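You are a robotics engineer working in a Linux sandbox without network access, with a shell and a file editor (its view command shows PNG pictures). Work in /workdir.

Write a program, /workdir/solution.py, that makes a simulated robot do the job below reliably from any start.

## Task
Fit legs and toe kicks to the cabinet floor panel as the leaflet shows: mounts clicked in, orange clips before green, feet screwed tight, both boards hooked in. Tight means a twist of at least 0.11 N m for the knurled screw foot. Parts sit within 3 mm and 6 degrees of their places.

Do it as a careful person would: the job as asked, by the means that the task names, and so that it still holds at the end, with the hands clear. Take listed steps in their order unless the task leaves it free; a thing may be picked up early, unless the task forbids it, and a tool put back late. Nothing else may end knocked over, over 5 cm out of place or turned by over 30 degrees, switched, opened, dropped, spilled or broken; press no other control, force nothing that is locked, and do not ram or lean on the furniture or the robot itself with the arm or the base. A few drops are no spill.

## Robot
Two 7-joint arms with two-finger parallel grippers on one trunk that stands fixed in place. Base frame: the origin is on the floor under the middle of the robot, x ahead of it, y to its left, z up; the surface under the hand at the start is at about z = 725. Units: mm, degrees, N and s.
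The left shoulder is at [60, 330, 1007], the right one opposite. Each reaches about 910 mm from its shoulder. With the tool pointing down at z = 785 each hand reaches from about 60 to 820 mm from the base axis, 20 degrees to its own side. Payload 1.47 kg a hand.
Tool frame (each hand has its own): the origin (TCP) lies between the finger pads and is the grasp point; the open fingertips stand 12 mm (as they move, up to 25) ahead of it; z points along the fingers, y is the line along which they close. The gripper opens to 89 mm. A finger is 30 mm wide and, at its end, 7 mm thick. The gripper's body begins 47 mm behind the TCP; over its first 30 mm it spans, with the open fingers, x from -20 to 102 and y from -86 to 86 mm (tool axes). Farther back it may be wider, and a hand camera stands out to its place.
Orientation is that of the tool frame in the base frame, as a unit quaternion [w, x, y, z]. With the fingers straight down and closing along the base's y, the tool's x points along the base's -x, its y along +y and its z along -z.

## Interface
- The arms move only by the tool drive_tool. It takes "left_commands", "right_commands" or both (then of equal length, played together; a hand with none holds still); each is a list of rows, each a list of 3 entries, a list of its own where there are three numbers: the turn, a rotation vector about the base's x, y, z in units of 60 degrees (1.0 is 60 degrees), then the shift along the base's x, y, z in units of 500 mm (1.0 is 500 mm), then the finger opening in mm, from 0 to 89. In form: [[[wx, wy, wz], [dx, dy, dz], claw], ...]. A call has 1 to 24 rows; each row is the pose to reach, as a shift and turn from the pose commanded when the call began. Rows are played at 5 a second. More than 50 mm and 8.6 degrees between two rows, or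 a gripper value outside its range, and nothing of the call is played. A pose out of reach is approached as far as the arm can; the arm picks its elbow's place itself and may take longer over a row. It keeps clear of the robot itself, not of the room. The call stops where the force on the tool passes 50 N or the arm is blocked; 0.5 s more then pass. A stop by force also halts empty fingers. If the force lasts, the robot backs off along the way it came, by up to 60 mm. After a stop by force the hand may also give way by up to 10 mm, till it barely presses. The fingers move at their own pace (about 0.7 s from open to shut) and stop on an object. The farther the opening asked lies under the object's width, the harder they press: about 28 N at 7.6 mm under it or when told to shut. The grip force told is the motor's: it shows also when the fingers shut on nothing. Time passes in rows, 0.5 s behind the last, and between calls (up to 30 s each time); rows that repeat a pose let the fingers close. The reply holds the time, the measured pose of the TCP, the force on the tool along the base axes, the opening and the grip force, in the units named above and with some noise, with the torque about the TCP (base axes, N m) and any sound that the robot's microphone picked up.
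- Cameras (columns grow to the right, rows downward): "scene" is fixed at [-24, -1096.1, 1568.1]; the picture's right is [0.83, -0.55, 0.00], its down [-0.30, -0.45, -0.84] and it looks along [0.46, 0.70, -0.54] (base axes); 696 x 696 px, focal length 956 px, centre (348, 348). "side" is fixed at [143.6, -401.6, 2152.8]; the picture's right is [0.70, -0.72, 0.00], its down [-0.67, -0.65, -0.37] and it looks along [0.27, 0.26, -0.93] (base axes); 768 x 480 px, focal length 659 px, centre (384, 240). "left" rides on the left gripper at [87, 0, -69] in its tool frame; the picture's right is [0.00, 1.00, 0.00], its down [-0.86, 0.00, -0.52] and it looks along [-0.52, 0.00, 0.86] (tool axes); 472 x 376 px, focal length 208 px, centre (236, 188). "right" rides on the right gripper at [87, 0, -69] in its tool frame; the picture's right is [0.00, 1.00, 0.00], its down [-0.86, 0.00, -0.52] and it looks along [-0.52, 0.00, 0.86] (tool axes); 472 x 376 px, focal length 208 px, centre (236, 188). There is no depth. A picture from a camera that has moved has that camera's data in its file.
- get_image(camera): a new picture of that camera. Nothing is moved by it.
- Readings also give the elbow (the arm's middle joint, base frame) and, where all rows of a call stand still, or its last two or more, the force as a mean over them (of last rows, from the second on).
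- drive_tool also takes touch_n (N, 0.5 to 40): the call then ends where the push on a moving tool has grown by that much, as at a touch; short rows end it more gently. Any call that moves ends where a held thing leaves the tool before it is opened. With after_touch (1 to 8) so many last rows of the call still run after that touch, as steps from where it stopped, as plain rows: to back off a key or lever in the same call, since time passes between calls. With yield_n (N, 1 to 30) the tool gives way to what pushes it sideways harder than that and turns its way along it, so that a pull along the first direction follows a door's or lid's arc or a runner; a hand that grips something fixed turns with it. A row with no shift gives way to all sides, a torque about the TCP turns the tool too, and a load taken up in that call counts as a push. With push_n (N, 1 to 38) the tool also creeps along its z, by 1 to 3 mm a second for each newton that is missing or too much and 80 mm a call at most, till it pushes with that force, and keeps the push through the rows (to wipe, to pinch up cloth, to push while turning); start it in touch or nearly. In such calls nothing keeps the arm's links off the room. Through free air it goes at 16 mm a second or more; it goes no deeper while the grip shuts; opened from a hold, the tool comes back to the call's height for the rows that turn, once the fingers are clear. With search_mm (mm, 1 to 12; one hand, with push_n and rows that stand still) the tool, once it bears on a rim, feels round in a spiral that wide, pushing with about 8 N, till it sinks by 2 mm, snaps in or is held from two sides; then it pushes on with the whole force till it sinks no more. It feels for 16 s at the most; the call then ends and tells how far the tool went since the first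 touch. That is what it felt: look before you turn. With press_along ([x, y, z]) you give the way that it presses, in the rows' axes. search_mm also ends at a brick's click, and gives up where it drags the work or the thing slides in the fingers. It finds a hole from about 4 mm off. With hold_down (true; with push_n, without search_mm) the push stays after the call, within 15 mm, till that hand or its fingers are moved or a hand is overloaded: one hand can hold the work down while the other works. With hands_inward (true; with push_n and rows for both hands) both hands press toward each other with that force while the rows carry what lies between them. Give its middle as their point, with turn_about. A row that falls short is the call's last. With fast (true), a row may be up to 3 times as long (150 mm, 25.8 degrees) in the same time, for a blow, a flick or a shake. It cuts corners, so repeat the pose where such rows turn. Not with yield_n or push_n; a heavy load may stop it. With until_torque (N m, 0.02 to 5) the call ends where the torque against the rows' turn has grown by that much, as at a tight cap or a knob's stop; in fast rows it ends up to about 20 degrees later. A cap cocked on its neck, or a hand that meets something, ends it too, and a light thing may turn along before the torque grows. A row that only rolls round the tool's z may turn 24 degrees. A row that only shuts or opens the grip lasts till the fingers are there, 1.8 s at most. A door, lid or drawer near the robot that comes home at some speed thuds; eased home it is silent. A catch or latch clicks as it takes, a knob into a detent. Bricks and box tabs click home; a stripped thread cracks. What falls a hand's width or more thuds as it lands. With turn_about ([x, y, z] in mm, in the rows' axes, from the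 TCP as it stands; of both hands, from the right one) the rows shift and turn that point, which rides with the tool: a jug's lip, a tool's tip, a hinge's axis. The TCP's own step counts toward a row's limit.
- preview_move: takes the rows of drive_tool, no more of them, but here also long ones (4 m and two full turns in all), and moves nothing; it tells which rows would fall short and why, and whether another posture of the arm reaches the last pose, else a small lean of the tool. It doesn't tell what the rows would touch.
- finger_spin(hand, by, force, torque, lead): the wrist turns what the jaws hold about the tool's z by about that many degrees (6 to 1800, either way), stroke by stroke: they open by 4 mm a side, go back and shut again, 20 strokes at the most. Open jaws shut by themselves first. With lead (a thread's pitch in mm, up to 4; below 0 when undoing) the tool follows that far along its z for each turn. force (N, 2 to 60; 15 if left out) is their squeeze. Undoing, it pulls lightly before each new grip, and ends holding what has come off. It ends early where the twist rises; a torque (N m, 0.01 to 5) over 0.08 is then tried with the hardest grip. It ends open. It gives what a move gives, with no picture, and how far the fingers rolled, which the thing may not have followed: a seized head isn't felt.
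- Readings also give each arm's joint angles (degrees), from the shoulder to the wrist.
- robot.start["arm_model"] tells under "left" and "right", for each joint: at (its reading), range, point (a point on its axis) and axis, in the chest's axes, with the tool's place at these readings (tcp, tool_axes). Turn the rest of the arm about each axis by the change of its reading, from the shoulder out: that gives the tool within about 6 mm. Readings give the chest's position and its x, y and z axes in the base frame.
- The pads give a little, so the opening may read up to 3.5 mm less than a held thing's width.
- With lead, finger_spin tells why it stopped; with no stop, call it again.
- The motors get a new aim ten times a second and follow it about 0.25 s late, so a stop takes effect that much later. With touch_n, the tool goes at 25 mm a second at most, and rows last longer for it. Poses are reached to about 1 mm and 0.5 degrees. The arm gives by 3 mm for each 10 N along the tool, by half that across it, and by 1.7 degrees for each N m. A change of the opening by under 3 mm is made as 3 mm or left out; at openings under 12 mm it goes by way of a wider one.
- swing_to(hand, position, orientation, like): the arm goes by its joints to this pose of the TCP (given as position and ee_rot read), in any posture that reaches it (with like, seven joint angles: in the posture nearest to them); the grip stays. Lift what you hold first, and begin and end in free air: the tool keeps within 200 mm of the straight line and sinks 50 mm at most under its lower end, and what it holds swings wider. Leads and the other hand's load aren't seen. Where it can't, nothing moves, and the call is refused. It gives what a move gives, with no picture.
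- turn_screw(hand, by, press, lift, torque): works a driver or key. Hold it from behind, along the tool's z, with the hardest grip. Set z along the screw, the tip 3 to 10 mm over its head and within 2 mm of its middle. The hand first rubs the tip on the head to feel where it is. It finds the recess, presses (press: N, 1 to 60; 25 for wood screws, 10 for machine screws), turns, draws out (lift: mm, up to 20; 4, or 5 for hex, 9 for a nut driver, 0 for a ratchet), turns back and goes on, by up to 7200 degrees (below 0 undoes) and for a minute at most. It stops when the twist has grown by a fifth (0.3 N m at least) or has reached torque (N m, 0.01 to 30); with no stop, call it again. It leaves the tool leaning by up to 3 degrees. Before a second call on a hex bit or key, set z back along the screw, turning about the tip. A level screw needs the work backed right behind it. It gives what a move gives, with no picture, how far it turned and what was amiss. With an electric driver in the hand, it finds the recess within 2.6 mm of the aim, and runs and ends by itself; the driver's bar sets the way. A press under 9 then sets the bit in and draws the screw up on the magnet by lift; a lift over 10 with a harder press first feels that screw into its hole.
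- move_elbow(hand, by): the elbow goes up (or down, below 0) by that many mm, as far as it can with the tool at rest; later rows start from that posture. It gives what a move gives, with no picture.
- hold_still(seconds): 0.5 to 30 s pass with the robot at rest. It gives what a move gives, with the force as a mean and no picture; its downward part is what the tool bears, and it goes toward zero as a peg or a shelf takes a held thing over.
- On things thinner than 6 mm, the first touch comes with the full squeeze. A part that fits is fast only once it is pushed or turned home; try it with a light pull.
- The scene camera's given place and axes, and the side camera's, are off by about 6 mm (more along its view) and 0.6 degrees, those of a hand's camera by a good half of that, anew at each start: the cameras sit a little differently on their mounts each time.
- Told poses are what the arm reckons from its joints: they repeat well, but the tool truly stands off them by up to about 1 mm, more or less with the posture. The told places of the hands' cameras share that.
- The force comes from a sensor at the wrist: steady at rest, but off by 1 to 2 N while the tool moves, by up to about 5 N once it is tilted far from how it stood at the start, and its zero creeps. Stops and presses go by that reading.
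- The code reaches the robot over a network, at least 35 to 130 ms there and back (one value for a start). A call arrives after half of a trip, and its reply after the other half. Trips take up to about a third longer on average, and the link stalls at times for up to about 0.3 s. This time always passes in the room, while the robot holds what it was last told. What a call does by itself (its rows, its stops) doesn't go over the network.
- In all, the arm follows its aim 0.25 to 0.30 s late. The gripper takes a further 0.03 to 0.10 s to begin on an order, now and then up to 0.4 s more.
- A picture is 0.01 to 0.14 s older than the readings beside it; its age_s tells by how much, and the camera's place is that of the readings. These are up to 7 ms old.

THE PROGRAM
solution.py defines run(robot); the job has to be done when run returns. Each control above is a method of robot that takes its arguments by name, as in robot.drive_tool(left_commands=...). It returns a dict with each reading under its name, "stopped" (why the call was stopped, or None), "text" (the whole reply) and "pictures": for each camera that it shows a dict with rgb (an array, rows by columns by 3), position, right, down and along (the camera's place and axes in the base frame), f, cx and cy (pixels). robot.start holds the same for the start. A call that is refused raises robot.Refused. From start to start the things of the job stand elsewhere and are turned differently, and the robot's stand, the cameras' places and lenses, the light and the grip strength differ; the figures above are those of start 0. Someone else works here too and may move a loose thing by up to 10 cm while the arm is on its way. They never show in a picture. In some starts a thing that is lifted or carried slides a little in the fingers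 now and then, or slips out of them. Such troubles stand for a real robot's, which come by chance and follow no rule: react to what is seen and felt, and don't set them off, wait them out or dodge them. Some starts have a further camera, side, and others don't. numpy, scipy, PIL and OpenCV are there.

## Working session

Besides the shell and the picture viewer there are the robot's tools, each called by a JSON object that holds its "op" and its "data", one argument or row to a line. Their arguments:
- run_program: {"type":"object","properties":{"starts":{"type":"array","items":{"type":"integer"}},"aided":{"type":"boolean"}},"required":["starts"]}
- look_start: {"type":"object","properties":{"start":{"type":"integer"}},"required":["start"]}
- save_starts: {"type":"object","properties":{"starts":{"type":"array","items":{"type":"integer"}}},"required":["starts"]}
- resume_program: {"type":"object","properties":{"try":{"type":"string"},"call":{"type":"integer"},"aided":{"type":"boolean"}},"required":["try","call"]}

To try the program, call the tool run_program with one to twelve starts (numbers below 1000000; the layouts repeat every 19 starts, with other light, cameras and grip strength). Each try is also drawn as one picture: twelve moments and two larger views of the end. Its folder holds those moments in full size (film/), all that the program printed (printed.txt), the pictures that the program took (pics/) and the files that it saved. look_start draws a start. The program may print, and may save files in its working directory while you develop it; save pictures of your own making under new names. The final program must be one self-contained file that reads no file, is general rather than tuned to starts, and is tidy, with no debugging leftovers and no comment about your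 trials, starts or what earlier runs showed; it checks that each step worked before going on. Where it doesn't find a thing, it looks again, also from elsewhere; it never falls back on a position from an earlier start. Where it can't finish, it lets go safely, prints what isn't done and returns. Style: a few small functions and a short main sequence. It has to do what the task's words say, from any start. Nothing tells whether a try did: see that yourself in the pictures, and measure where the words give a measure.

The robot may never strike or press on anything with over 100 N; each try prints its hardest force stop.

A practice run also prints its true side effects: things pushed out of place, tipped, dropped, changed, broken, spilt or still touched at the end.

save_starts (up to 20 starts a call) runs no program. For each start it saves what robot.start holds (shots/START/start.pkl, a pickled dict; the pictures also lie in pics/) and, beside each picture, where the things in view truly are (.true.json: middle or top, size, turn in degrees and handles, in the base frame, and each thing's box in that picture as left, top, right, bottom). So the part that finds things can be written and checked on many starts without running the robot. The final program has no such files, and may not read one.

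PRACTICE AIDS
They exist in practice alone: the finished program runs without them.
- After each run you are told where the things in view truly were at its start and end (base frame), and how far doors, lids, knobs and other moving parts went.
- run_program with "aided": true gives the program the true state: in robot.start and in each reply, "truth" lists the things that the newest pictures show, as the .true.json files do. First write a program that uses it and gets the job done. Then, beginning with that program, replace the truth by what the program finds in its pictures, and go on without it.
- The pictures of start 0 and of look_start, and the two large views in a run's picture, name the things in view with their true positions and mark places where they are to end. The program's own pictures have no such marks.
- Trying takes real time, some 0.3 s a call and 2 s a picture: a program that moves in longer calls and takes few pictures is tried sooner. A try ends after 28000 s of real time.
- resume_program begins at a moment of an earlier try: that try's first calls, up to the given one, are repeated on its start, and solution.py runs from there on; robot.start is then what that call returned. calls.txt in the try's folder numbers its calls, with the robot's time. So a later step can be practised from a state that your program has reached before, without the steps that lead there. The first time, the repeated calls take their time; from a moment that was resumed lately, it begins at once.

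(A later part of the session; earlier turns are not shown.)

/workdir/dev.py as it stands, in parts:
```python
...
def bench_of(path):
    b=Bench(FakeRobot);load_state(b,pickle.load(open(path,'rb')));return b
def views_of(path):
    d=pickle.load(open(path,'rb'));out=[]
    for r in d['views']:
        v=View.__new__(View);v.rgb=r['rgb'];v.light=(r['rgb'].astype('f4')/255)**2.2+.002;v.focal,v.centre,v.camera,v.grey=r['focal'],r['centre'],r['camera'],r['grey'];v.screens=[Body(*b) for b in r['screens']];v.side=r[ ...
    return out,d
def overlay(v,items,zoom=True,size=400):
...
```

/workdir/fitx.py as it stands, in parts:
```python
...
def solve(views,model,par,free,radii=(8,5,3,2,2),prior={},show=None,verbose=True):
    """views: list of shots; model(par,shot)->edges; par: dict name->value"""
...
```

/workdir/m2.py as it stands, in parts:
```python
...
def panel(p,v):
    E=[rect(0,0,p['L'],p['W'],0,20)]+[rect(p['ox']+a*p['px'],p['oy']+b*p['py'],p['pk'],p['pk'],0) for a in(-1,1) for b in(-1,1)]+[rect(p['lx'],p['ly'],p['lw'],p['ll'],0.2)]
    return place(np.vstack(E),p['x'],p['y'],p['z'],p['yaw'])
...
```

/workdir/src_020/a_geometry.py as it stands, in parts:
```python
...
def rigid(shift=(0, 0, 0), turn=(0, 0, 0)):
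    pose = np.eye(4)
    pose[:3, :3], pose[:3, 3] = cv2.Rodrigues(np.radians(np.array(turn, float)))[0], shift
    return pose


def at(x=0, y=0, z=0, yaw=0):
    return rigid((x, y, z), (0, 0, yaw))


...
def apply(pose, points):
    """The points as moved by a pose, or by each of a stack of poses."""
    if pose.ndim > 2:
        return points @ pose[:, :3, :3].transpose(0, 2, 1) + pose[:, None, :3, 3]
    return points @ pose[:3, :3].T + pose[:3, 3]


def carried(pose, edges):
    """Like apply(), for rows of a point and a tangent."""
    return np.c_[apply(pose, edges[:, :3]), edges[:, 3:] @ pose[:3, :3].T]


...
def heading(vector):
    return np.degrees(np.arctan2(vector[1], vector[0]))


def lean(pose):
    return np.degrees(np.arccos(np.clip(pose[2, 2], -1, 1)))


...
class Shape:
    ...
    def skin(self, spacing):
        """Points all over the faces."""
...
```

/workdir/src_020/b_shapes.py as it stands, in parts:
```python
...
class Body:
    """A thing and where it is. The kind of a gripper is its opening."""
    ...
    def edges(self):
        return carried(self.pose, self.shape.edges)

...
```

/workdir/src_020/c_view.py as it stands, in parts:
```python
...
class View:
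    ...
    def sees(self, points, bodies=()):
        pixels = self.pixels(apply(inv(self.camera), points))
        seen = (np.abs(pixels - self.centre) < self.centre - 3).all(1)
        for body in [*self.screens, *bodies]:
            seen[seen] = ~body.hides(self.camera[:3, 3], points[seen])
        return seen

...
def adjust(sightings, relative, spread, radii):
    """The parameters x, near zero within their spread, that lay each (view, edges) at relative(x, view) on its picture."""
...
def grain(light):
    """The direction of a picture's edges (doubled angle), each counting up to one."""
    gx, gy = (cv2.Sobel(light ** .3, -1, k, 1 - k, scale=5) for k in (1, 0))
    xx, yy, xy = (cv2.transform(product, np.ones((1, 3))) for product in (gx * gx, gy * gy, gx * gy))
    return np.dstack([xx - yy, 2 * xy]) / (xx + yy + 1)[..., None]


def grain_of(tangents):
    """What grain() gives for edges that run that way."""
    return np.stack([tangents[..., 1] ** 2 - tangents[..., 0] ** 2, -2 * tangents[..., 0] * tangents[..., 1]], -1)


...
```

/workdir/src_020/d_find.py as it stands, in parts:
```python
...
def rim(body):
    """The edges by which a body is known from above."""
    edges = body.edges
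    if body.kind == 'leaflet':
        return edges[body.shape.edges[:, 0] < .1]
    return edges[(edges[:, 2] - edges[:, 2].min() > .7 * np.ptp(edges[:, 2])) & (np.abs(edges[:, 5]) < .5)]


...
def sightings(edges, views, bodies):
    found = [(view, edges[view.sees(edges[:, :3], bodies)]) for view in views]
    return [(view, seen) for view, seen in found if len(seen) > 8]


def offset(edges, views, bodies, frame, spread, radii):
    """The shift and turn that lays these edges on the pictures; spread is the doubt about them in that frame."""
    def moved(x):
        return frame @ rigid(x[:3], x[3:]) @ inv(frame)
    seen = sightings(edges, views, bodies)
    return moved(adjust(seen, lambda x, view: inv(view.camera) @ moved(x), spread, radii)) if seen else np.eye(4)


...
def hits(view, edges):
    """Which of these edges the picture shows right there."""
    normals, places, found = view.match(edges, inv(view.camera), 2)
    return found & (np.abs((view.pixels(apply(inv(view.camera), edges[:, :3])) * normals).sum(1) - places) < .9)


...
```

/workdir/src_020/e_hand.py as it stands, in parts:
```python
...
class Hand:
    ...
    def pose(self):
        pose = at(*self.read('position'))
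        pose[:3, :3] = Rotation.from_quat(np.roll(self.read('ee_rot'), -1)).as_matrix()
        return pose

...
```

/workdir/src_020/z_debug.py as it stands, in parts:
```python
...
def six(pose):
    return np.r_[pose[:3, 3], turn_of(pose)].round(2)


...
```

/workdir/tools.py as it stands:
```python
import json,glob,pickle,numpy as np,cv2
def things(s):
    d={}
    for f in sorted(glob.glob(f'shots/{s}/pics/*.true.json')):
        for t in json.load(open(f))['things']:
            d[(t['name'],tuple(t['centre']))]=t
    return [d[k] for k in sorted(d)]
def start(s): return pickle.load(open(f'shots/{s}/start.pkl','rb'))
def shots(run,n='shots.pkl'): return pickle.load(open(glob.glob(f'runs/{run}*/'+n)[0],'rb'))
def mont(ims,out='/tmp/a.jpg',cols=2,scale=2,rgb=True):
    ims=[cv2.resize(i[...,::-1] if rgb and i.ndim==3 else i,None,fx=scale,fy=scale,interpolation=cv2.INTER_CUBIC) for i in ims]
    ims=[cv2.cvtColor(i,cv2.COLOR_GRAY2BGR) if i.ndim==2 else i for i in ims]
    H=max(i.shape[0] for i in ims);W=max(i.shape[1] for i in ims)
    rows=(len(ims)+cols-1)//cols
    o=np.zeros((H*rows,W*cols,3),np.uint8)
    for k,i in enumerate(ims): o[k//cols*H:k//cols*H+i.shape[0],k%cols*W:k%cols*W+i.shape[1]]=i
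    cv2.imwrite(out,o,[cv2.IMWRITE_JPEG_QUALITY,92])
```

```bash
cd /workdir; cat > t21.py <<'E'
from dev import *
for run,side in ('88','left'),('85','left'):
    M=[]
    for f in sorted(glob.glob(f'runs/020_start{run}/h[oe]ld*.pkl'),key=lambda f:f[-8:]):
        d=pickle.load(open(f,'rb'));r=d['views'][0]
        if r['side']==side:
            m=inv(d['pose'])@r['camera'];M.append(m)
            print(f[-12:-4],d['pose'][:3,3].round(),round(heading(d['pose'][:3,1])),round(lean(d['pose'])),m[:3,3].round(2),(d['pose'][:3,:3]@(m-M[0])[:3,3]).round(2),six(inv(M[0])@m)[3:])
E
python3 t21.py; ls runs/020_start88/pics | head -5; cat runs/020_start88/pics/$(ls runs/020_start88/pics | grep json | sed -n 20p)
```

```text
hold0158 [682. 152. 758.] -73 180 [ 86.47  -1.5  -65.97] [0. 0. 0.] [-0. -0.  0.]
held0162 [ 521. -139.  788.] -180 180 [ 86.39  -2.29 -65.85] [ 0.79  0.09 -0.12] [-0.15  0.05 -0.06]
hold0183 [569. 411. 758.] -14 180 [ 85.91  -1.13 -65.67] [ 0.22 -0.63 -0.3 ] [-0.12  0.08  0.08]
held0187 [575. 352. 859.] -19 180 [ 86.06  -1.12 -66.12] [ 0.23 -0.51  0.15] [-0.01  0.06  0.08]
held0190 [638. 146. 782.] -76 180 [ 86.74  -1.44 -65.67] [ 0.27  0.01 -0.29] [-0.09  0.01  0.01]
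held0193 [662.  40. 788.] -90 180 [ 86.87  -1.34 -65.92] [ 0.4  -0.16 -0.05] [-0.11 -0.01 -0.04]
hold0214 [701. 234. 762.] 1 150 [ 85.4   -1.25 -66.24] [ 0.25 -1.06 -0.3 ] [-0.05  0.12  0.06]
held0218 [619. 145. 788.] -61 150 [ 86.    -1.19 -65.5 ] [-0.   -0.34 -0.64] [-0.03 -0.   -0.04]
held0221 [516.  41. 792.] -90 150 [ 86.47  -1.69 -65.28] [ 0.34  0.19 -0.59] [-0.11 -0.02  0.05]
hold0276 [619. 247. 786.] -23 170 [ 85.61  -1.25 -65.83] [-0.09 -0.85 -0.28] [-0.11  0.07  0.11]
held0280 [605. 136. 806.] -57 170 [ 86.27  -1.15 -65.78] [ 0.05 -0.38 -0.22] [-0.06  0.06 -0.04]
held0283 [537. -90. 829.] -177 170 [ 86.33  -2.42 -65.64] [ 0.91  0.13 -0.34] [-0.13 -0.1  -0.03]
held0287 [ 521. -140.  848.] 180 173 [ 85.85  -2.56 -65.93] [ 1.07  0.6  -0.11] [-0.1  -0.04 -0.01]
held0290 [ 520. -142.  846.] 180 169 [ 86.06  -2.45 -65.84] [ 0.96  0.37 -0.21] [-0.02 -0.01 -0.06]
held0295 [ 521. -143.  834.] 180 169 [ 85.92  -2.55 -65.66] [ 1.06  0.48 -0.41] [-0.04 -0.03 -0.05]
held0300 [ 523. -144.  835.] 180 169 [ 86.14  -2.52 -65.81] [ 1.02  0.29 -0.22] [-0.12  0.03 -0.07]
held0305 [ 522. -143.  834.] -180 169 [ 85.89  -2.19 -65.66] [ 0.69  0.51 -0.42] [-0.09 -0.11  0.02]
held0310 [ 522. -142.  834.] -180 169 [ 86.36  -2.29 -65.97] [ 0.79  0.11 -0.02] [-0.1  -0.11  0.03]
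held0315 [ 521. -144.  834.] 180 169 [ 86.26  -2.22 -65.8 ] [ 0.73  0.17 -0.2 ] [-0.09 -0.04 -0.01]
held0320 [ 521. -143.  835.] -180 169 [ 86.02  -2.89 -65.75] [ 1.39  0.4  -0.31] [-0.11 -0.08  0.03]
held0325 [ 522. -143.  835.] -180 169 [ 85.95  -2.52 -65.86] [ 1.03  0.5  -0.2 ] [-0.1   0.    0.07]
held0330 [ 521. -144.  834.] 180 168 [ 86.29  -2.69 -65.77] [ 1.2   0.13 -0.23] [-0.16  0.04  0.02]
held0335 [ 523. -142.  835.] -180 169 [ 86.33  -2.39 -65.58] [ 0.9   0.07 -0.41] [-0.18 -0.04 -0.08]
hold0355 [751.   3. 787.] -101 160 [ 86.22  -1.79 -65.35] [ 0.03  0.3  -0.66] [-0.06  0.02 -0.  ]
held0359 [708.  23. 839.] -97 160 [ 86.37  -1.82 -65.77] [ 0.01  0.32 -0.22] [-0.02  0.08  0.01]
held0362 [659.  39. 841.] -90 160 [ 86.28  -1.69 -65.62] [-0.06  0.2  -0.39] [-0.06 -0.01  0.01]
hold0382 [810. 252. 831.] -103 160 [ 86.3   -1.66 -65.41] [ 0.07  0.15 -0.58] [-0.1   0.01  0.  ]
held0386 [677. 212. 843.] -105 160 [ 86.39  -1.48 -65.68] [ 0.02 -0.02 -0.3 ] [-0.01 -0.03  0.06]
hold0403 [682. 211. 784.] -89 180 [ 86.6   -1.71 -65.66] [ 0.13  0.21 -0.3 ] [-0.11  0.09  0.06]
held0407 [616. 130. 813.] -90 180 [ 86.73  -1.55 -65.59] [ 0.26  0.05 -0.37] [-0.1   0.04 -0.01]
held0410 [570.  52. 832.] -90 180 [ 86.73  -1.65 -65.99] [0.26 0.15 0.03] [-0.09  0.04 -0.02]
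held0413 [522.  41. 838.] -90 180 [ 86.63  -1.84 -65.59] [ 0.16  0.35 -0.37] [-0.09  0.03  0.03]
hold0493 [628. 207. 752.] 180 180 [ 86.19  -2.57 -65.79] [ 1.07  0.27 -0.17] [-0.12  0.01 -0.01]
held0497 [596. 144. 797.] -164 180 [ 86.36  -2.15 -65.6 ] [ 0.6   0.28 -0.37] [-0.11 -0.07 -0.06]
held0500 [590.  -0. 825.] -139 180 [ 86.66  -2.45 -65.7 ] [ 0.84  0.48 -0.26] [-0.07  0.01 -0.06]
held0503 [536. -84. 857.] -95 180 [ 86.83  -1.22 -65.68] [ 0.33 -0.31 -0.29] [-0.07  0.03 -0.07]
held0506 [ 519. -142.  873.] -90 180 [ 86.43  -1.56 -65.99] [-0.04  0.06  0.03] [-0.07  0.03  0.  ]
hold0596 [ 440. -281.  772.] -150 170 [ 86.53  -2.12 -65.58] [ 0.6   0.21 -0.36] [-0.13 -0.05  0.07]
held0600 [ 436. -232.  784.] -150 170 [ 86.68  -2.23 -65.75] [ 0.75  0.15 -0.18] [-0.06 -0.09  0.05]
held0603 [604.   7. 859.] -123 170 [ 86.47  -1.91 -65.48] [ 0.3   0.3  -0.48] [-0.09 -0.07  0.08]
held0606 [658.  40. 898.] -120 170 [ 86.74  -2.08 -65.81] [ 0.55  0.36 -0.11] [-0.1   0.01  0.15]
hold0980 [711. 299. 795.] -90 180 [ 86.54  -1.56 -65.69] [ 0.07  0.06 -0.27] [-0.02 -0.   -0.02]
held0984 [592. 161. 820.] -105 180 [ 86.69  -1.63 -65.67] [ 0.24  0.07 -0.3 ] [-0.05 -0.07 -0.03]
held0987 [472. 264. 814.] -162 180 [ 86.68  -2.03 -65.55] [ 0.58 -0.04 -0.42] [-0.21 -0.03  0.05]
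held0990 [450. 267. 821.] -173 180 [ 86.05  -2.32 -65.91] [ 0.77  0.52 -0.05] [-0.01 -0.    0.05]
held0993 [452. -15. 828.] -180 180 [ 86.6   -2.59 -65.62] [ 1.09 -0.13 -0.35] [-0.17 -0.07  0.05]
held0997 [465. -54. 841.] 180 180 [ 86.28  -2.54 -65.73] [ 1.04  0.19 -0.23] [-0.1  -0.02 -0.06]
hold0183 [676. 117. 757.] -135 180 [ 89.06  -0.23 -74.78] [0. 0. 0.] [-0. -0. -0.]
held0187 [570.  -9. 787.] -90 180 [ 89.46  -0.42 -74.3 ] [ 0.4   0.2  -0.48] [-0.11 -0.14  0.06]
hold0242 [753. 110. 787.] -63 160 [ 89.65  -0.21 -74.41] [ 0.61  0.29 -0.15] [-0.04 -0.09  0.11]
held0246 [695.  82. 809.] -69 160 [ 89.45  -0.31 -74.66] [0.35 0.22 0.02] [ 0.01 -0.05 -0.01]
held0249 [ 593. -131.  833.] -174 160 [ 88.6    0.61 -74.9 ] [-0.88  0.38 -0.04] [-0.04 -0.02  0.06]
held0252 [ 570. -185.  841.] -180 160 [ 88.86   0.65 -74.74] [-0.88  0.18 -0.1 ] [-0.01 -0.11  0.03]
hold0272 [672. 207. 788.] -33 160 [ 90.07  -0.08 -74.24] [ 0.74  0.87 -0.16] [-0.08 -0.14 -0.04]
held0276 [689.  81. 813.] -79 160 [ 89.36  -0.06 -74.36] [ 0.45 -0.08 -0.29] [ 0.02 -0.13  0.02]
held0279 [706. -10. 842.] -90 160 [ 89.01  -0.51 -74.39] [ 0.08  0.28 -0.38] [0.04 0.   0.01]
hold0299 [707. 363. 800.] -44 180 [ 90.13  -0.02 -74.52] [ 0.9   0.62 -0.25] [ 0.04 -0.13  0.03]
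held0303 [702. 337. 890.] -44 180 [ 90.14  -0.61 -74.66] [ 0.48  1.04 -0.12] [-0.1  -0.04 -0.06]
held0306 [606.  82. 822.] -84 180 [ 89.59  -0.3  -74.78] [0.52 0.13 0.  ] [-0.03 -0.06  0.03]
held0309 [571.  -9. 854.] -90 180 [ 89.48  -0.27 -74.24] [ 0.41  0.05 -0.54] [-0.06 -0.02  0.13]
hold0882 [646. 284. 799.] -90 180 [ 89.53  -0.27 -74.56] [ 0.47  0.04 -0.22] [-0.03 -0.14  0.05]
held0886 [597. 152. 823.] -50 180 [ 90.19  -0.23 -74.58] [ 0.86  0.73 -0.19] [-0.08 -0.09 -0.03]
held0889 [538. 116. 834.] -20 180 [ 90.23   0.03 -74.56] [ 0.65  1.01 -0.21] [ 0.01 -0.05 -0.04]
held0892 [477.   3. 812.] -2 179 [ 90.49   0.61 -74.47] [ 0.88  1.4  -0.28] [ 0.07 -0.13  0.06]
held0896 [474. -69. 818.] -1 180 [ 90.3    0.08 -74.47] [ 0.33  1.23 -0.32] [-0.   -0.08 -0.06]
held0899 [ 513. -106.  840.] 0 180 [ 90.46   0.21 -74.18] [ 0.43  1.41 -0.59] [-0.01 -0.16  0.07]
held0902 [ 513. -106.  842.] 0 178 [ 90.26   0.31 -74.61] [ 0.53  1.2  -0.13] [ 0.05 -0.15  0.04]
000_left.json
000_left.png
000_right.json
000_right.png
000_scene.json
{"position": [695.9, -203.0, 1083.4], "right": [0.0008, -1.0, -0.0007], "down": [-0.9998, -0.0008, 0.0164], "along": [-0.0164, 0.0007, -0.9999], "f": 208.1, "cx": 236.0, "cy": 188.0, "age_s": 0.039}
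```

```bash
cd /workdir; cat > t22.py <<'E'
from dev import *
for run,lo,hi in ('88',290,335),('89',241,291),('92',256,310):
    fs=[f for f in sorted(glob.glob(f'runs/020_start{run}/held*.pkl')) if lo<=int(f[-8:-4])<=hi]
    b=bench_of(max(s for s in glob.glob(f'runs/020_start{run}/state*') if int(s[-8:-4])<lo))
    L=[views_of(f) for f in fs];M=inv(L[0][1]['pose'])@L[0][0][0].camera
    A=[];B=[]
    for V,d in L:
        v=V[0];v.screens.append(Body(d['held'][0],d['pose']@d['held'][1]));E=np.vstack([x.edges for x in b.work])
        s=offset(E,[v],b.bodies,b.panel.pose,(5,5,1,.3,.3,2),(8,6,4,3,2,2))
        p=apply(s,np.array([*d['pose'][:2,3],755.]))-[*d['pose'][:2,3],755.]
        q=apply(d['pose']@M@inv(v.camera)@s,np.array([*d['pose'][:2,3],755.]))-[*d['pose'][:2,3],755.]
        A.append(p);B.append(q)
    print(run,len(fs),'told camera',np.std(np.diff(A,axis=0),0).round(2)/1.414,'pose@mount',np.std(np.diff(B,axis=0),0).round(2)/1.414)
E
python3 t22.py; grep -h PECK runs/020*/log.txt | awk '{print $4, $5, $6, $7}' | sed 's/clip //; s/board //' | awk '{print $1,$2,$3}' | sort | uniq -c | awk '{printf "%s:%s/%s/%s  ", $1,$2,$3,$4}'; echo; grep -h PECK runs/019*/log.txt | awk '{print $4, $5, $6, $7}' | sed 's/clip //; s/board //' | awk '{print $1,$2,$3}' | sort | uniq -c | awk '{printf "%s:%s/%s/%s  ", $1,$2,$3,$4}'
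```

```text
88 10 told camera [0.13437058 0.14144272 0.26166902] pose@mount [0.16973126 0.10608204 0.24045262]
89 11 told camera [1.42857143 0.24752475 0.38189533] pose@mount [1.47807638 0.21923621 0.33946252]
92 11 told camera [0.2758133  0.26874116 0.31117397] pose@mount [0.2758133  0.36067893 0.31117397]
26:foot/0/IN  13:green/0/IN  1:green/0/out  1:green/1/out  1:green/2/IN  25:leg/0/IN  10:leg/0/out  5:leg/1/IN  5:leg/1/out  1:leg/2/IN  4:leg/2/out  4:leg/3/out  4:leg/4/out  3:leg/5/out  3:leg/6/out  3:leg/7/out  3:leg/8/out  1:leg/9/IN  2:leg/9/out  6:long/0/IN  28:mount/0/IN  4:mount/0/out  3:mount/1/IN  1:mount/1/out  1:mount/2/IN  14:orange/0/IN  6:short/0/IN  
4:foot/0/IN  8:green/0/IN  1:green/0/out  1:green/1/out  1:green/10/out  1:green/11/out  1:green/12/out  1:green/13/out  1:green/14/out  1:green/15/out  1:green/2/out  1:green/3/out  1:green/4/out  1:green/5/out  1:green/6/out  1:green/7/out  1:green/8/out  1:green/9/out  9:leg/0/IN  8:leg/0/out  4:leg/1/IN  4:leg/1/out  3:leg/2/IN  1:leg/2/out  1:leg/3/out  1:leg/4/IN  21:mount/0/IN  4:mount/0/out  1:mount/1/IN  3:mount/1/out  1:mount/2/IN  2:mount/2/out  2:mount/3/out  2:mount/4/out  1:mount/5/IN  1:mount/5/out  1:mount/6/IN  7:orange/0/IN  1:orange/0/out  1:orange/1/out  1:orange/2/IN  
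```

```bash
cd /workdir; cat > t23.py <<'E'
from dev import *
for run in range(85,93):
    st=sorted(glob.glob(f'runs/020_start{run}/state*'));b0=bench_of(st[0]);out=[]
    for side in 'left','right':
        A=[];y=[];S=[]
        for f in sorted(glob.glob(f'runs/020_start{run}/h[oe]ld*.pkl'),key=lambda f:f[-8:]):
            d=pickle.load(open(f,'rb'));r=d['views'][0]
            if r['side']==side: A.append(np.c_[d['pose'][:3,:3],np.eye(3)]);y.append((r['camera']-d['pose'])[:3,3])
        if len(A)<5: continue
        A=np.vstack(A);y=np.hstack(y);x=np.linalg.solve(A.T@A+np.diag([0,0,0,0,0,.1]),A.T@y)
        out.append(f'{side} {len(y)//3} b {x[3:].round(2)} res {(A@x-y).reshape(-1,3).std(0).round(2)}')
    print(run,*out,'panel',b0.panel.pose[:2,3].round(2))
E
python3 t23.py; grep -h calibrate runs/020*/log.txt | sed 's/  */ /g' | cut -c1-170
```

```text
85 left 20 b [-0.15  0.78 -0.6 ] res [0.14 0.14 0.17] right 52 b [ 0.06 -0.41  0.1 ] res [0.17 0.17 0.15] panel [639.31 -98.63]
86 left 24 b [ 0.67 -0.08 -0.42] res [0.19 0.17 0.17] right 49 b [-0.37  0.1   0.19] res [0.15 0.18 0.16] panel [590.11 -99.59]
87 left 43 b [ 0.66  0.11 -0.55] res [0.18 0.16 0.18] right 46 b [-0.4   0.07  0.28] res [0.17 0.17 0.16] panel [589.91 -51.16]
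88 left 47 b [ 0.64 -0.27 -0.69] res [0.16 0.17 0.15] right 40 b [-0.32  0.22  0.11] res [0.19 0.19 0.13] panel [590.74 -49.78]
89 left 48 b [-0.64  0.5  -0.44] res [0.15 0.19 0.19] right 28 b [ 0.19 -0.38  0.23] res [0.13 0.14 0.17] panel [640.46   0.61]
90 left 26 b [-0.72  0.14 -0.72] res [0.15 0.13 0.15] right 48 b [ 0.49 -0.15  0.04] res [0.19 0.16 0.17] panel [ 589.08 -100.49]
91 left 19 b [-0.44 -0.17 -0.59] res [0.15 0.16 0.11] right 50 b [0.26 0.11 0.06] res [0.16 0.15 0.16] panel [ 590.18 -100.11]
92 left 40 b [-0.3  -0.71 -0.52] res [0.17 0.17 0.15] right 46 b [ 0.26  0.35 -0.03] res [0.16 0.18 0.13] panel [ 590.45 -100.33]
 61 84.8 calibrate [ 0.41 0.43 -6.46 -0.12 0.26 -0.06 0.08 -4.02 -2.76 0.2 -0.29 -0.08 5.62 2.05 0. 0. 0. 0.14] [639.3 -98.6 725. ] [array([1.01, 1. , 1. ]), array([0.98,
 61 85.5 calibrate [-1.49 -3.86 0.66 -0.29 -0.15 0.16 -0.99 -0.06 -4.51 -0.05 -0.36 -0.06 0.78 2.72 0. 0. 0. -0.1 ] [590.1 -99.6 725. ] [array([1.05, 1. , 0.99]), array([
 61 85.2 calibrate [ 1.35 3.05 2.31 -0.33 0.12 0.38 3.42 0.53 1. 0.1 -0.07 -0.39 -0.71 -2.21 0. 0. 0. 0.3 ] [589.9 -51.2 725. ] [array([1.1 , 1. , 0.92]), array([1. , 1. 
 61 85.7 calibrate [-1.83 -0.96 2.96 -0.24 -0.05 -0.31 -0.11 -1.75 1.93 0.49 -0.41 0.48 4.83 1.92 0. 0. 0. -0.6 ] [590.7 -49.8 725. ] [array([0.94, 1. , 1.1 ]), array([1.
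 61 89.3 calibrate [-1.45 -0.36 6.43 -0.25 0.31 -0.15 2.16 1.66 -4.64 -0.27 0.4 -0.06 -2.1 -1.79 0. 0. 0. -0.1 ] [640.5 0.6 725. ] [array([1. , 1. , 1.02]), array([1.01, 
 61 80.4 calibrate [-1.87 -1.31 3.35 0.07 -0.35 -0.22 -0.51 -1.11 -1.92 0.31 0.11 -0.14 3.08 0.68 0. 0. 0. 0.26] [ 589.1 -100.5 725. ] [array([0.92, 1. , 1.09]), array([0
 61 89.1 calibrate [ 0.98 1.77 5.83 0.12 0.26 -0.2 1.1 -0.79 2.74 0.13 0.13 -0.37 -0.23 -0.97 0. 0. 0. 0.37] [ 590.2 -100.1 725. ] [array([1.01, 1. , 1. ]), array([0.96, 
 61 89.2 calibrate [ 1.51 3.39 -4.24 0.21 -0.04 0.3 2.37 -0.38 -2.2 -0.01 -0.16 0.58 0.15 -2.91 0. 0. 0. -0.53] [ 590.4 -100.3 725. ] [array([0.86, 1. , 1.04]), array([0.
```

```bash
cd /workdir; cat > t24.py <<'E'
from dev import *
for run in range(85,93):
    st=sorted(glob.glob(f'runs/020_start{run}/state*'));b0=bench_of(st[0]);out=[];V,_=views_of(glob.glob(f'runs/020_start{run}/survey*')[0]);panel=b0.panel
    nudge=lambda x: rigid(x[:3], x[3:])
    for side in 'left','right':
        own=[v for v in V if v.side==side]
        x=adjust(sightings(rim(panel),own,[panel]),lambda x,view: inv(view.camera@nudge(x[:6]))@panel.pose@nudge(x[6:])@inv(panel.pose),[4,4,4,.4,.4,.4,10,10,0,0,0,3],(8,8,6,4,3,2,2))
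        out.append(x)
    print(run,'L',out[0][:6].round(1),'R',out[1][:6].round(1),'L-R',(out[0]-out[1])[[6,7,11]].round(2))
E
python3 t24.py
```

```text
85 L [ 0.2  0.3 -6.3 -0.1  0.3 -0. ] R [ 0.2 -4.  -2.6  0.2 -0.3 -0.1] L-R [-0.04  0.32 -0.03]
86 L [-1.4 -3.3  0.6 -0.2 -0.1  0. ] R [-1.  -0.5 -4.5 -0.2 -0.4 -0.1] L-R [ 1.27 -0.08  0.04]
87 L [ 0.5  3.4  2.8 -0.2  0.2  0.3] R [ 4.1 -0.1  1.5 -0.  -0.1 -0.5] L-R [1.15 1.14 0.04]
88 L [-2.  -0.5  3.1 -0.1 -0.  -0.4] R [-0.1 -2.2  2.   0.4 -0.4  0.4] L-R [ 1.09  0.17 -0.04]
89 L [-2.1 -0.6  6.8 -0.3  0.4 -0.1] R [ 3.1  1.2 -4.4 -0.3  0.4 -0.1] L-R [-0.38  1.59 -0.04]
90 L [-1.9 -1.9  3.3 -0.1 -0.4 -0.1] R [-0.7 -0.7 -2.   0.4  0.1 -0.1] L-R [-1.5  -0.19 -0.08]
91 L [ 0.6  1.4  6.1  0.1  0.3 -0.2] R [ 1.2 -0.6  2.8  0.2  0.1 -0.3] L-R [-0.67  0.56  0.09]
92 L [ 1.3  3.  -4.1  0.1 -0.   0.4] R [ 2.4 -0.  -2.2  0.1 -0.2  0.7] L-R [-1.08  0.13  0.11]
```

```bash
cd /workdir; cat > t25.py <<'E'
from dev import *
import os
P=dict(blur=.7,w=1,r=2)
P.update(eval('dict('+os.environ.get('P','')+')'))
def frame_of(pose): return at(*apply(pose,np.array([0,0,12.])),heading(pose[:3,1])-90)
def moves_of(T):
    m=np.tile(np.eye(4),(len(T),1,1));m[:,:3,:3],m[:,0,3],m[:,2,3]=Rotation.from_euler('y',T[:,2:],degrees=True).as_matrix(),T[:,0],T[:,1];return m
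def slide3(view, edges, frame, depth):
    radius = norm(edges[:, :3] - frame[:3, 3], axis=1).max()
    T=np.mgrid[-4:5:2,-int(depth):2,-25:26].reshape(3,-1).T*[1,1,50/max(radius,50)]
    T=T[np.abs(T[:,0])<1+np.abs(T[:,2])/3];still=norm(T,axis=1).argmin()
    moves = frame @ moves_of(T) @ inv(frame)
    pixels, ahead = (view.pixels(apply(inv(view.camera) @ moves, edges[:, :3] + k * edges[:, 3:])) for k in (0, 1))
    seen = cv2.remap(cv2.GaussianBlur(grain(view.light), (0, 0), P['blur']), pixels.astype('f4'), None, cv2.INTER_LINEAR)
    L=norm(ahead - pixels, axis=2)
    agree = (seen * grain_of((ahead - pixels) / L[...,None])).sum(2)
    W=np.minimum(L,L[still])**P['w']
    scores=(agree*W).sum(1)/W[still].sum()
    i=scores.argmax()
    return T[i],scores[i],scores[still],moves[i]
def cases(pat):
    for run in sorted(glob.glob(pat)):
        for f in sorted(glob.glob(run+'/h[oe]ld*.pkl'),key=lambda f:f[-8:]):
            V,d=views_of(f);v=V[0]
            if 'hold' in f: mount=inv(d['pose'])@v.camera;held=None;continue
            if held is None: held=d['held'][1]
            v.camera=d['pose']@mount
            yield run[-2:]+':'+str(int(f[-8:-4])),v,Body(d['held'][0],d['pose']@held),d['marks'],frame_of(d['pose'])
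if __name__=='__main__':
    out=[];t0=time.time()
    for name,v,part,marks,frame in cases(sys.argv[1]):
        if len(marks)<=20: print(name,part.kind,'few');continue
        E=carried(part.pose,marks)
        t,c,c0,m=slide3(v,E,frame,part.skin(20)[:,2].max()-frame[2,3]+18)
        fine=six(inv(frame)@offset(E,[v],[],frame,(1,.3,1,0,1,0),(2,2))@frame)[[0,2,4]]
        out.append((name,part.kind,t,c,c0,len(marks),fine))
    pickle.dump(out,open(sys.argv[2],'wb'));print(len(out),time.time()-t0)
E
cat > t20.py <<'E'
import pickle,numpy as np,sys
np.set_printoptions(suppress=True,legacy='1.25')
R=sum((pickle.load(open(f,'rb')) for f in ('/tmp/s1.pkl','/tmp/s2.pkl')),[])
for k in 'mount','leg','clip','foot','board':
    r=[x for x in R if x[1].endswith(k)];T=np.array([x[6] for x in r]);g=np.array([x[3]/x[4] for x in r])
    print(k,len(r),'fine med',np.median(abs(T),0).round(2),'95%',np.percentile(abs(T),95,0).round(2),'c0',np.percentile([x[4] for x in r],[0,5,50,95]).round(2),'gain',np.percentile(g,[50,75,95,100]).round(2),'marks',np.percentile([x[5] for x in r],[0,50]))
    print('   ',*[f"{x[0]}({x[2][0]:.0f},{x[2][1]:.0f},{x[2][2]:.1f}){x[3]:.2f}/{x[4]:.2f}" for x in r if x[3]/x[4]>1.07])
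E
cat > r25.sh <<'E'
(python3 t25.py 'runs/020_start8[5-8]' /tmp/s1.pkl & python3 t25.py 'runs/020_start[89][9012]' /tmp/s2.pkl; wait); python3 t20.py
E
sh r25.sh
```

```text
243 49.57499361038208
230 52.44280982017517
mount 58 fine med [0.09 0.08 0.11] 95% [0.33 0.22 0.34] c0 [0.28 0.43 0.55 0.63] gain [1.   1.   1.01 1.03] marks [121. 143.]
   
leg 183 fine med [0.13 0.09 0.1 ] 95% [0.41 0.29 0.56] c0 [0.21 0.49 0.62 0.71] gain [1.   1.   1.05 1.8 ] marks [55. 97.]
    87:407(0,0,1.0)0.50/0.44 87:410(0,1,0.0)0.59/0.54 89:474(2,1,4.9)0.34/0.30 89:477(4,-17,16.7)0.27/0.21 89:480(4,-10,19.6)0.42/0.26 89:484(2,-16,17.7)0.42/0.23 89:972(0,0,-1.0)0.61/0.51 89:976(0,0,-1.0)0.57/0.46
clip 99 fine med [0.06 0.1  0.08] 95% [0.34 0.3  0.23] c0 [0.28 0.58 0.67 0.74] gain [1.   1.   1.01 1.02] marks [174. 194.]
   
foot 80 fine med [0.06 0.07 0.09] 95% [0.27 0.24 0.24] c0 [0.35 0.47 0.56 0.63] gain [1.   1.   1.01 1.13] marks [60. 80.]
    86:754(-4,0,-10.0)0.57/0.50
board 53 fine med [0.04 0.11 0.13] 95% [0.34 1.56 0.36] c0 [0.13 0.22 0.75 0.86] gain [1.02 1.66 3.21 5.33] marks [22. 52.]
    85:886(2,-6,-4.4)0.49/0.26 85:889(2,-1,-7.3)0.49/0.25 85:892(2,-1,-6.4)0.49/0.23 85:896(-2,-13,5.4)0.51/0.23 85:899(2,-6,-4.4)0.48/0.33 85:902(2,-6,-4.4)0.45/0.22 87:510(0,-2,0.0)0.84/0.77 87:1035(0,-7,0.0)0.53/0.30 87:1038(0,-5,-2.1)0.53/0.31 87:1041(0,-3,-0.5)0.51/0.30 87:1045(0,-11,-0.5)0.50/0.14 90:861(0,-1,-0.3)0.54/0.43 90:864(0,-1,-0.3)0.55/0.39 90:867(0,-1,-0.3)0.58/0.43 90:870(0,-1,-0.3)0.54/0.34 90:873(0,-1,-0.7)0.52/0.31 91:850(0,-1,1.0)0.66/0.60 92:978(0,-2,-0.5)0.73/0.22 92:981(0,-2,-0.5)0.71/0.13 92:984(0,-3,0.0)0.78/0.29 92:987(0,-3,0.0)0.77/0.25
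```

```bash
cd /workdir; cat > t26.py <<'E'
from t25 import *
ims=[]
for f in sorted(glob.glob('runs/020_*/hold*.pkl')):
    V,d=views_of(f);v=V[0];part=Body(*d['part'])
    if 'board' not in part.kind: continue
    fr=frame_of(d['pose']);o=[]
    for radii,sp in ((3,2,2),(2,1,1,.2,.3,.3)),((8,5,3,2,2),(2,1,1,.2,.3,.3)),((8,5,3,2,2),(2,1,2,.5,.5,.5)):
        s=offset(part.edges,[v],[part],fr,sp,radii);seen=Body(part.kind,s@part.pose);E=seen.edges[v.sees(seen.edges[:,:3],[seen])]
        o.append(f"{six(inv(fr)@s@fr).round(1)} {hits(v,E).sum()}/{len(E)}")
    print(f[14:16],f[-8:-4],*o)
    if f[14:16] in('85','90'): ims.append(overlay(v,[(E,(0,255,0))],zoom=False,size=560))
mont(ims,cols=2,scale=1)
E
python3 t26.py | sed 's/  */ /g'
```

```text
85 0882 [-0.4 -0.3 -0.2 -0. -0. -0.2] 15/56 [-0.4 -1.5 -0.2 0. -0.1 -0. ] 45/51 [-0.3 -1.5 -0.2 0. -0.2 -0. ] 45/51
85 0924 [-0.2 0.7 0.4 -0. -0. 0. ] 51/55 [-0.2 0.7 0.5 -0. -0. 0. ] 51/55 [-0.2 0.6 0.6 -0.1 -0.1 0. ] 54/58
87 0491 [ 0.5 -0.1 -0.6 0.1 -0. -0. ] 60/60 [ 0.5 -0.1 -0.6 0.1 -0. -0. ] 60/60 [ 0.5 -0. -0.7 0.2 -0. -0.1] 60/60
87 1024 [ 0. -0.1 -0.1 -0. 0. -0. ] 48/52 [ 0. -0.1 -0.1 -0. 0. -0. ] 48/52 [ 0. -0.1 -0.1 -0. 0. -0. ] 48/52
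87 1067 [0.3 0. 0. 0.1 0. 0. ] 50/50 [0.3 0. 0. 0.1 0. 0. ] 50/50 [0.3 0.2 0.1 0.3 0.1 0. ] 51/51
88 0980 [-0.7 -0.4 -0.4 0.1 -0.1 -0.1] 41/49 [-0.7 -0.4 -0.4 0.1 -0.1 -0.1] 41/49 [-0.6 -0. -0.4 0.5 -0.2 -0.1] 44/49
88 1019 [ 0.5 0.5 0.3 0.1 0. -0.3] 53/56 [ 0.5 0.5 0.3 0.1 0. -0.3] 52/56 [ 0.5 0.6 0.4 0.3 0. -0.3] 53/56
90 0857 [ 0.1 0.4 0.9 -0.1 -0.1 -0.1] 94/98 [ 0.1 0.4 0.9 -0.1 -0.1 -0.1] 94/98 [ 0.1 0.3 1. -0.4 -0.2 -0.1] 98/98
90 0895 [-0.3 0.6 0.1 0. 0. -0. ] 51/55 [-0.3 0.6 0.1 0. 0. -0. ] 51/55 [-0.3 0.6 0.1 0.1 0. -0. ] 51/55
91 0837 [ 0.3 0.9 -0.4 -0.1 -0.2 0.1] 48/60 [-0.2 0.9 -0.3 -0.1 -0.1 -0. ] 58/61 [-0.2 0.6 -0.3 -0.6 -0.2 -0. ] 61/61
91 0876 [ 0.2 0.5 -0.1 -0.1 0. 0. ] 45/53 [ 0.2 0.5 -0.1 -0.1 0. 0. ] 45/53 [ 0.4 0.3 0.3 -0.3 -0.2 -0. ] 46/52
91 0898 [ 0.5 0.8 -0.5 0.1 -0.1 0.1] 49/54 [ 0.5 0.8 -0.5 0.1 -0.1 0.1] 49/54 [ 0.5 1. -0.5 0.3 -0.1 0.1] 50/54
92 0971 [-0.4 0.4 -0.1 -0.1 -0. 0.1] 48/53 [-0.4 0.4 -0.1 -0.1 -0.1 0.2] 48/53 [-0.4 0.2 -0.1 -0.4 -0.1 0.2] 49/53
92 1010 [-0.6 0.2 0.2 0. 0. -0.1] 41/46 [-0.6 0.2 0.2 0. 0. -0.1] 42/46 [-0.4 0.3 0.3 0.2 -0. -0.1] 41/46
```

View /tmp/a.jpg

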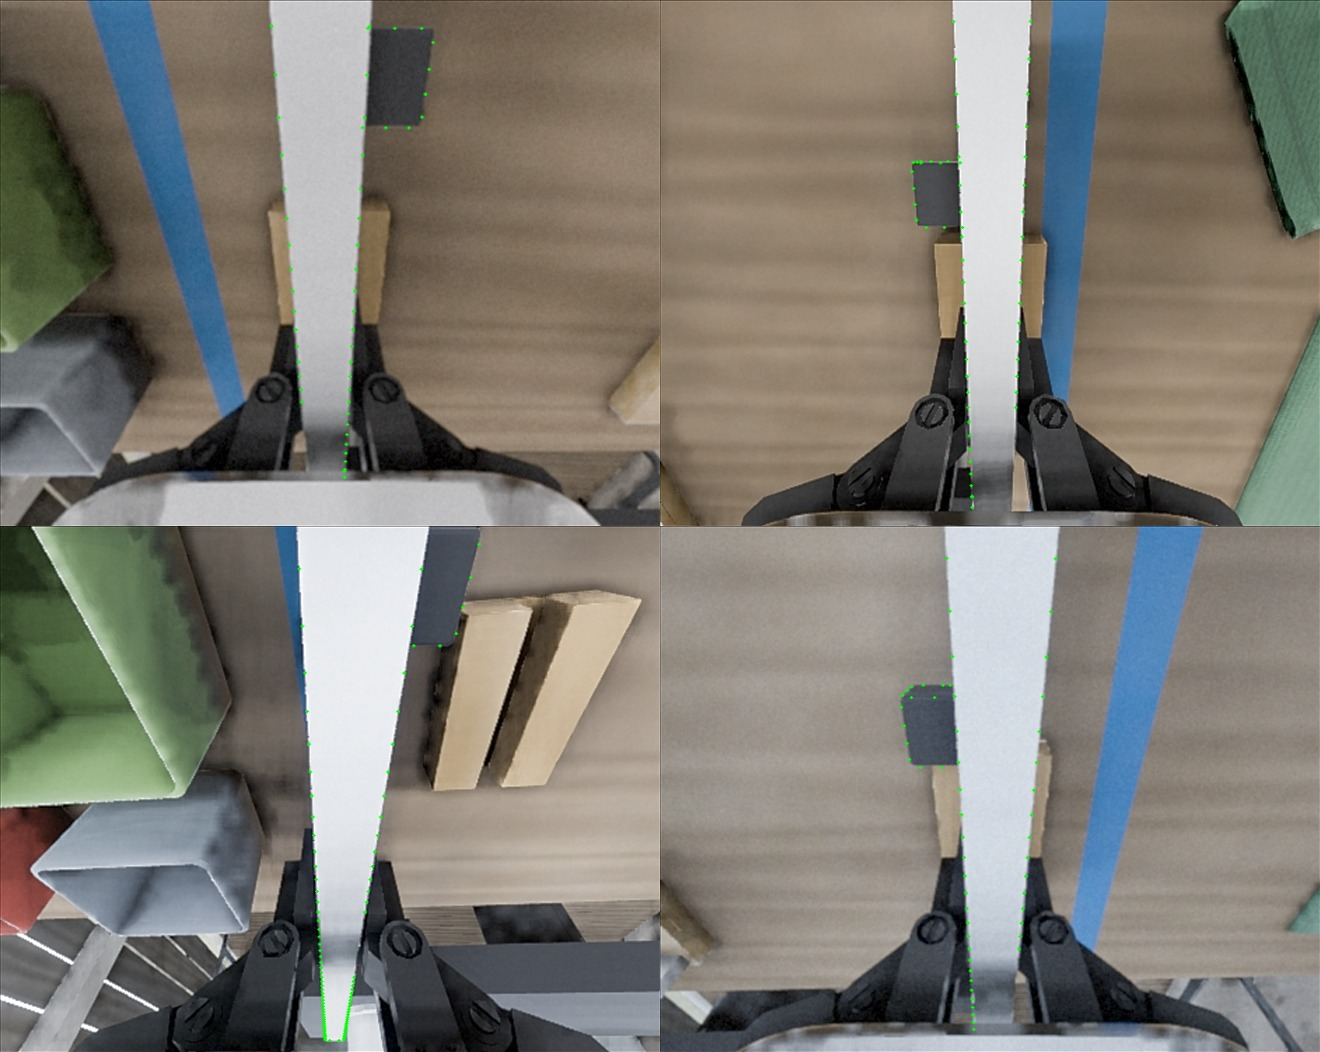

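```bash
cd /workdir; cat > t26.py <<'E'
from t25 import *
R={}
for f in sorted(glob.glob('runs/020_*/hold*.pkl')):
    V,d=views_of(f);v=V[0];part=Body(*d['part'])
    fr=frame_of(d['pose']);o=[]
    for radii,sp in ((3,2,2),(2,1,1,.2,.3,.3)),((6,4,3,2,2),(2,1,1,.2,.3,.3)):
        s=offset(part.edges,[v],[part],fr,sp,radii);seen=Body(part.kind,s@part.pose);E=seen.edges[v.sees(seen.edges[:,:3],[seen])]
        h=hits(v,E);ac=np.abs(E[:,3:]@fr[:3,1])>.5
        o.append((six(inv(fr)@s@fr).round(1),h.mean().round(2),(h[ac].sum()/(3+ac.sum())).round(2)))
    R.setdefault(part.kind[-4:],[]).append([o[0][1],o[0][2],o[1][1],o[1][2]])
    if np.abs(o[0][0]-o[1][0]).max()>.35 or min(o[1][1:])<.45: print(f[14:16],f[-8:-4],part.kind,*o[0],'|',*o[1])
for k,r in R.items(): print(k,np.percentile(r,[0,10,50],0).T.round(2).tolist())
E
python3 t26.py | sed 's/  */ /g'; grep -h "around.*\*" runs/020*/log.txt | sed 's/  */ /g; s/\[ /[/g; s/ \]/]/g' | awk -F'[][]' '{split($6,a," "); m=(a[1]<a[2])?a[1]:a[2]; if (m<.55 || a[1]=="nan") print}' | head -40;  grep -h "around.*\*" runs/020*/log.txt | wc -l
```

```text
85 0210 leg [ 2.3 -0.1 -2.6 0. -0.1 0.1] 0.75 0.56 | [ 1.9 -0.1 -0.4 -0. 0.2 0. ] 0.73 0.73
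85 0242 leg [ 0.6 -0.5 0.1 -0.1 -0. 0. ] 0.56 0.61 | [ 2.1 -0.9 -1.4 -0. 0.1 -0. ] 0.79 0.71
85 0272 leg [ 1. -0.6 -0.5 0. -0.2 0. ] 0.66 0.63 | [ 1.8 -0.8 -1. 0.2 0.2 -0. ] 0.84 0.83
85 0766 foot [-0.8 0.6 -0.6 -0. -0. 0. ] 0.82 0.83 | [ 1. 0.6 2. 0. -0. 0. ] 0.76 0.68
85 0882 long board [-0.4 -0.3 -0.2 -0. -0. -0.2] 0.27 0.29 | [-0.3 -1.5 -0.2 0. -0.1 -0. ] 0.88 0.3
85 0924 short board [-0.2 0.7 0.4 -0. -0. 0. ] 0.93 0.33 | [-0.2 0.7 0.5 -0. -0. 0. ] 0.93 0.33
86 0157 mount [ 1. -1.1 -0.4 0.1 0.1 -0.1] 0.65 0.62 | [ 2.7 -1.2 -1.2 0. -0. -0.1] 0.84 0.82
86 0187 leg [ 2.8 -0. -2. 0. 0.1 0. ] 0.68 0.66 | [ 3.2 -0. -2.2 0.1 0. 0. ] 0.69 0.56
86 0219 leg [ 1.2 -0.3 -0.8 0. -0. 0. ] 0.65 0.71 | [ 1.6 -0.5 -1. 0.2 0.2 -0. ] 0.73 0.59
86 0392 leg [ 2.3 0.2 -1.3 0. 0. -0. ] 0.58 0.42 | [ 2.8 0.3 -2.6 0. 0.1 -0. ] 0.73 0.61
86 0422 leg [ 1. 0.2 -1.7 -0. 0.1 -0. ] 0.7 0.83 | [ 1.9 0.4 -2.4 0. 0.2 -0. ] 0.78 0.71
87 0403 leg [ 2. 0.1 -1.7 0.2 0.2 -0.1] 0.78 0.59 | [ 2. 0.2 -2.1 0.1 0. -0.1] 0.79 0.59
87 1024 long board [ 0. -0.1 -0.1 -0. 0. -0. ] 0.92 0.4 | [ 0. -0.1 -0.1 -0. 0. -0. ] 0.92 0.4
88 0244 leg [ 2.3 0.1 -1. 0. 0.1 -0. ] 0.59 0.66 | [ 2.7 0.2 -1.3 0.1 0.1 -0. ] 0.67 0.54
88 0276 leg [ 1.2 -0.1 -0.6 -0.1 -0. 0. ] 0.42 0.51 | [ 2.3 0.2 -1.2 -0.1 -0.1 0. ] 0.4 0.34
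88 0355 leg [ 1.1 -0.3 -1. -0.1 -0. 0.1] 0.54 0.39 | [ 1.8 -0.5 -1.4 0. 0.2 0. ] 0.86 0.8
88 0403 leg [ 0.8 0.2 -0.9 0. -0.1 -0. ] 0.71 0.63 | [ 1.1 -0.2 -1.1 0. 0. 0. ] 0.54 0.61
88 0980 long board [-0.7 -0.4 -0.4 0.1 -0.1 -0.1] 0.84 0.4 | [-0.7 -0.4 -0.4 0.1 -0.1 -0.1] 0.84 0.4
88 1019 short board [ 0.5 0.5 0.3 0.1 0. -0.3] 0.95 0.4 | [ 0.5 0.5 0.3 0.1 0. -0.3] 0.93 0.3
89 0384 leg [ 1.5 -0.2 -1. -0.1 -0.1 0. ] 0.42 0.45 | [ 2.6 -0.4 -0.4 -0. -0.1 0. ] 0.5 0.29
89 0419 leg [ 0.2 -0.1 0.2 -0.1 0.1 -0. ] 0.62 0.57 | [ 1.5 -0.6 -0.8 0.1 0.3 -0. ] 0.83 0.76
89 0470 leg [ 1. -0.1 -0.5 0. 0.1 -0. ] 0.41 0.41 | [ 1.7 -0.3 -1.1 0.1 0.2 -0.1] 0.49 0.37
89 0560 leg [ 1.5 0.1 -0.5 0. -0.2 -0.1] 0.55 0.34 | [ 3.1 0.1 -0.5 0. -0.1 -0.1] 0.58 0.47
89 0630 leg [ 0.6 -0.1 -0.5 0. -0.2 0. ] 0.82 0.75 | [ 1. -0. -1. -0.1 0. 0. ] 0.73 0.61
90 0184 leg [-0.9 0.2 0.1 -0.1 -0.1 0.1] 0.65 0.51 | [ 1.7 1.2 -1.8 -0. -0.1 0. ] 0.6 0.49
91 0274 leg [ 0.5 0.3 -0.4 0.2 -0.2 0. ] 0.61 0.68 | [ 1.3 0.8 -0.2 -0.1 0.2 0. ] 0.81 0.85
91 0301 leg [ 0.4 0.8 -0.4 -0. -0. 0. ] 0.7 0.68 | [ 0.9 1. -0.6 -0.2 0.2 0.1] 0.87 0.8
91 0837 long board [ 0.3 0.9 -0.4 -0.1 -0.2 0.1] 0.8 0.2 | [-0.2 0.9 -0.3 -0.1 -0.1 -0. ] 0.93 0.4
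91 0876 short board [ 0.2 0.5 -0.1 -0.1 0. 0. ] 0.85 0.22 | [ 0.2 0.5 -0.1 -0.1 0. 0. ] 0.85 0.22
92 0184 leg [ 1.8 0.1 -0.8 0.1 -0. 0. ] 0.57 0.66 | [ 3. 0.6 -2.2 0. 0.2 0. ] 0.77 0.59
92 0879 foot [-0.4 0.4 -0.2 0. -0.1 0. ] 0.6 0.56 | [-1.6 0.6 0.4 0. -0.2 0. ] 0.59 0.59
92 0971 long board [-0.4 0.4 -0.1 -0.1 -0. 0.1] 0.91 0.44 | [-0.4 0.4 -0.1 -0.1 -0.1 0.2] 0.91 0.44
ount [[0.65, 0.76, 0.86], [0.6, 0.69, 0.84], [0.7, 0.78, 0.86], [0.61, 0.74, 0.85]]
leg [[0.41, 0.54, 0.73], [0.34, 0.48, 0.7], [0.4, 0.56, 0.79], [0.29, 0.52, 0.74]]
clip [[0.73, 0.79, 0.85], [0.68, 0.75, 0.83], [0.74, 0.79, 0.85], [0.68, 0.76, 0.83]]
foot [[0.55, 0.62, 0.67], [0.54, 0.57, 0.68], [0.57, 0.62, 0.67], [0.55, 0.58, 0.68]]
oard [[0.27, 0.81, 0.92], [0.2, 0.24, 0.42], [0.84, 0.86, 0.92], [0.22, 0.3, 0.42]]
 450 666.6 around foot [614. -611.] [1.08 -1.05 -0.] [0.4 0.52 1.86] *
 451 718.3 around leg [804. 159.] [-0.19 -0.19 -1.] [0.87 0.42 1.68] *
 645 1002.0 around foot [465. -358.] [1.4 0.41 -0.] [0.83 0.48 1.59] *
 69 126.3 around mount [450. 168.] [-0.56 0.59 2.04] [0.04 0.24 0.49] *
 486 729.3 around short board [618. -447.] [0.27 0.12 0.02] [0.97 0.47 1.81] *
 636 942.2 around foot [636. -345.] [1.12 -0.17 -0.] [0.53 0.52 1.68] *
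 729 1143.6 around foot [497. -258.] [-1.22 -0.48 0.] [0.5 0.52 1.6] *
 733 1149.7 around foot [495. -258.] [1.58 -0.92 -0.] [0.5 0.62 1.69] *
 830 1352.9 around foot [447. -374.] [1.56 0.16 -0.] [0.53 0.52 1.7] *
 919 1544.2 around foot [521. -345.] [-0.56 -1.5 -0.] [0.57 0.41 1.59] *
 923 1550.2 around foot [521. -346.] [1.37 0.62 -0.] [0.57 0.48 1.65] *
 70 128.4 around mount [470. 371.] [0.28 -0.4 -3.75] [0.12 0.1 0.] *
 115 203.7 around mount [428. 314.] [0.43 -0.52 -0.09] [0.43 0.82 0.37] *
 587 886.7 around foot [440. -281.] [0.52 -0.4 -0.] [0.63 0.52 0.36] *
 591 893.1 around foot [440. -282.] [0.8 -1.12 -0.] [0.47 0.55 1.49] *
 149 246.1 around mount [576. 250.] [0.18 -0.49 -3.72] [0.12 0.12 0.] *
 461 714.5 around leg [731. 261.] [0.44 1.53 2.5] [0.64 0.22 1.68] *
 465 717.6 around leg [732. 262.] [-0.9 -0.12 -1.31] [0.7 0.22 1.54] *
 621 1011.5 around leg [507. 216.] [-0.09 -0.21 -1.48] [0.52 0.64 1.] *
 705 1154.1 around leg [567. 214.] [0.18 0.66 -0.53] [0.37 0.61 0.92] *
 781 1290.5 around leg [573. 189.] [0.34 0.35 0.66] [0.48 0.55 0.92] *
 785 1293.6 around leg [573. 190.] [0.11 -0.3 0.57] [0.44 0.45 1.11] *
 861 1429.9 around leg [572. 166.] [-0.29 0.29 0.58] [0.45 0.56 0.92] *
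 865 1433.1 around leg [572. 166.] [-0.28 0.02 0.43] [0.48 0.44 0.92] *
 961 1617.8 around leg [581. 144.] [-0.13 0.18 0.45] [0.64 0.52 1.11] *
 567 891.0 around foot [483. -319.] [1.05 0.18 -0.] [0.7 0.48 1.77] *
 660 1087.5 around foot [679. -398.] [0.55 -0.43 -0.] [0.7 0.52 1.49] *
 848 1474.4 around long board [555. 363.] [-0.73 0.68 -0.03] [0.97 0.21 1.99] *
 852 1477.1 around long board [556. 363.] [0.54 -0.15 0.] [0.97 0.53 1.99] *
 449 704.9 around foot [547. -336.] [0.88 -0.86 -0.] [0.57 0.52 1.72] *
 733 1331.4 around foot [473. -501.] [-0.94 -0.53 -0.] [0.53 0.55 1.52] *
1005 1732.5 around short board [732. -476.] [0.02 0.19 -0.03] [0.95 0.53 1.99] *
308
```

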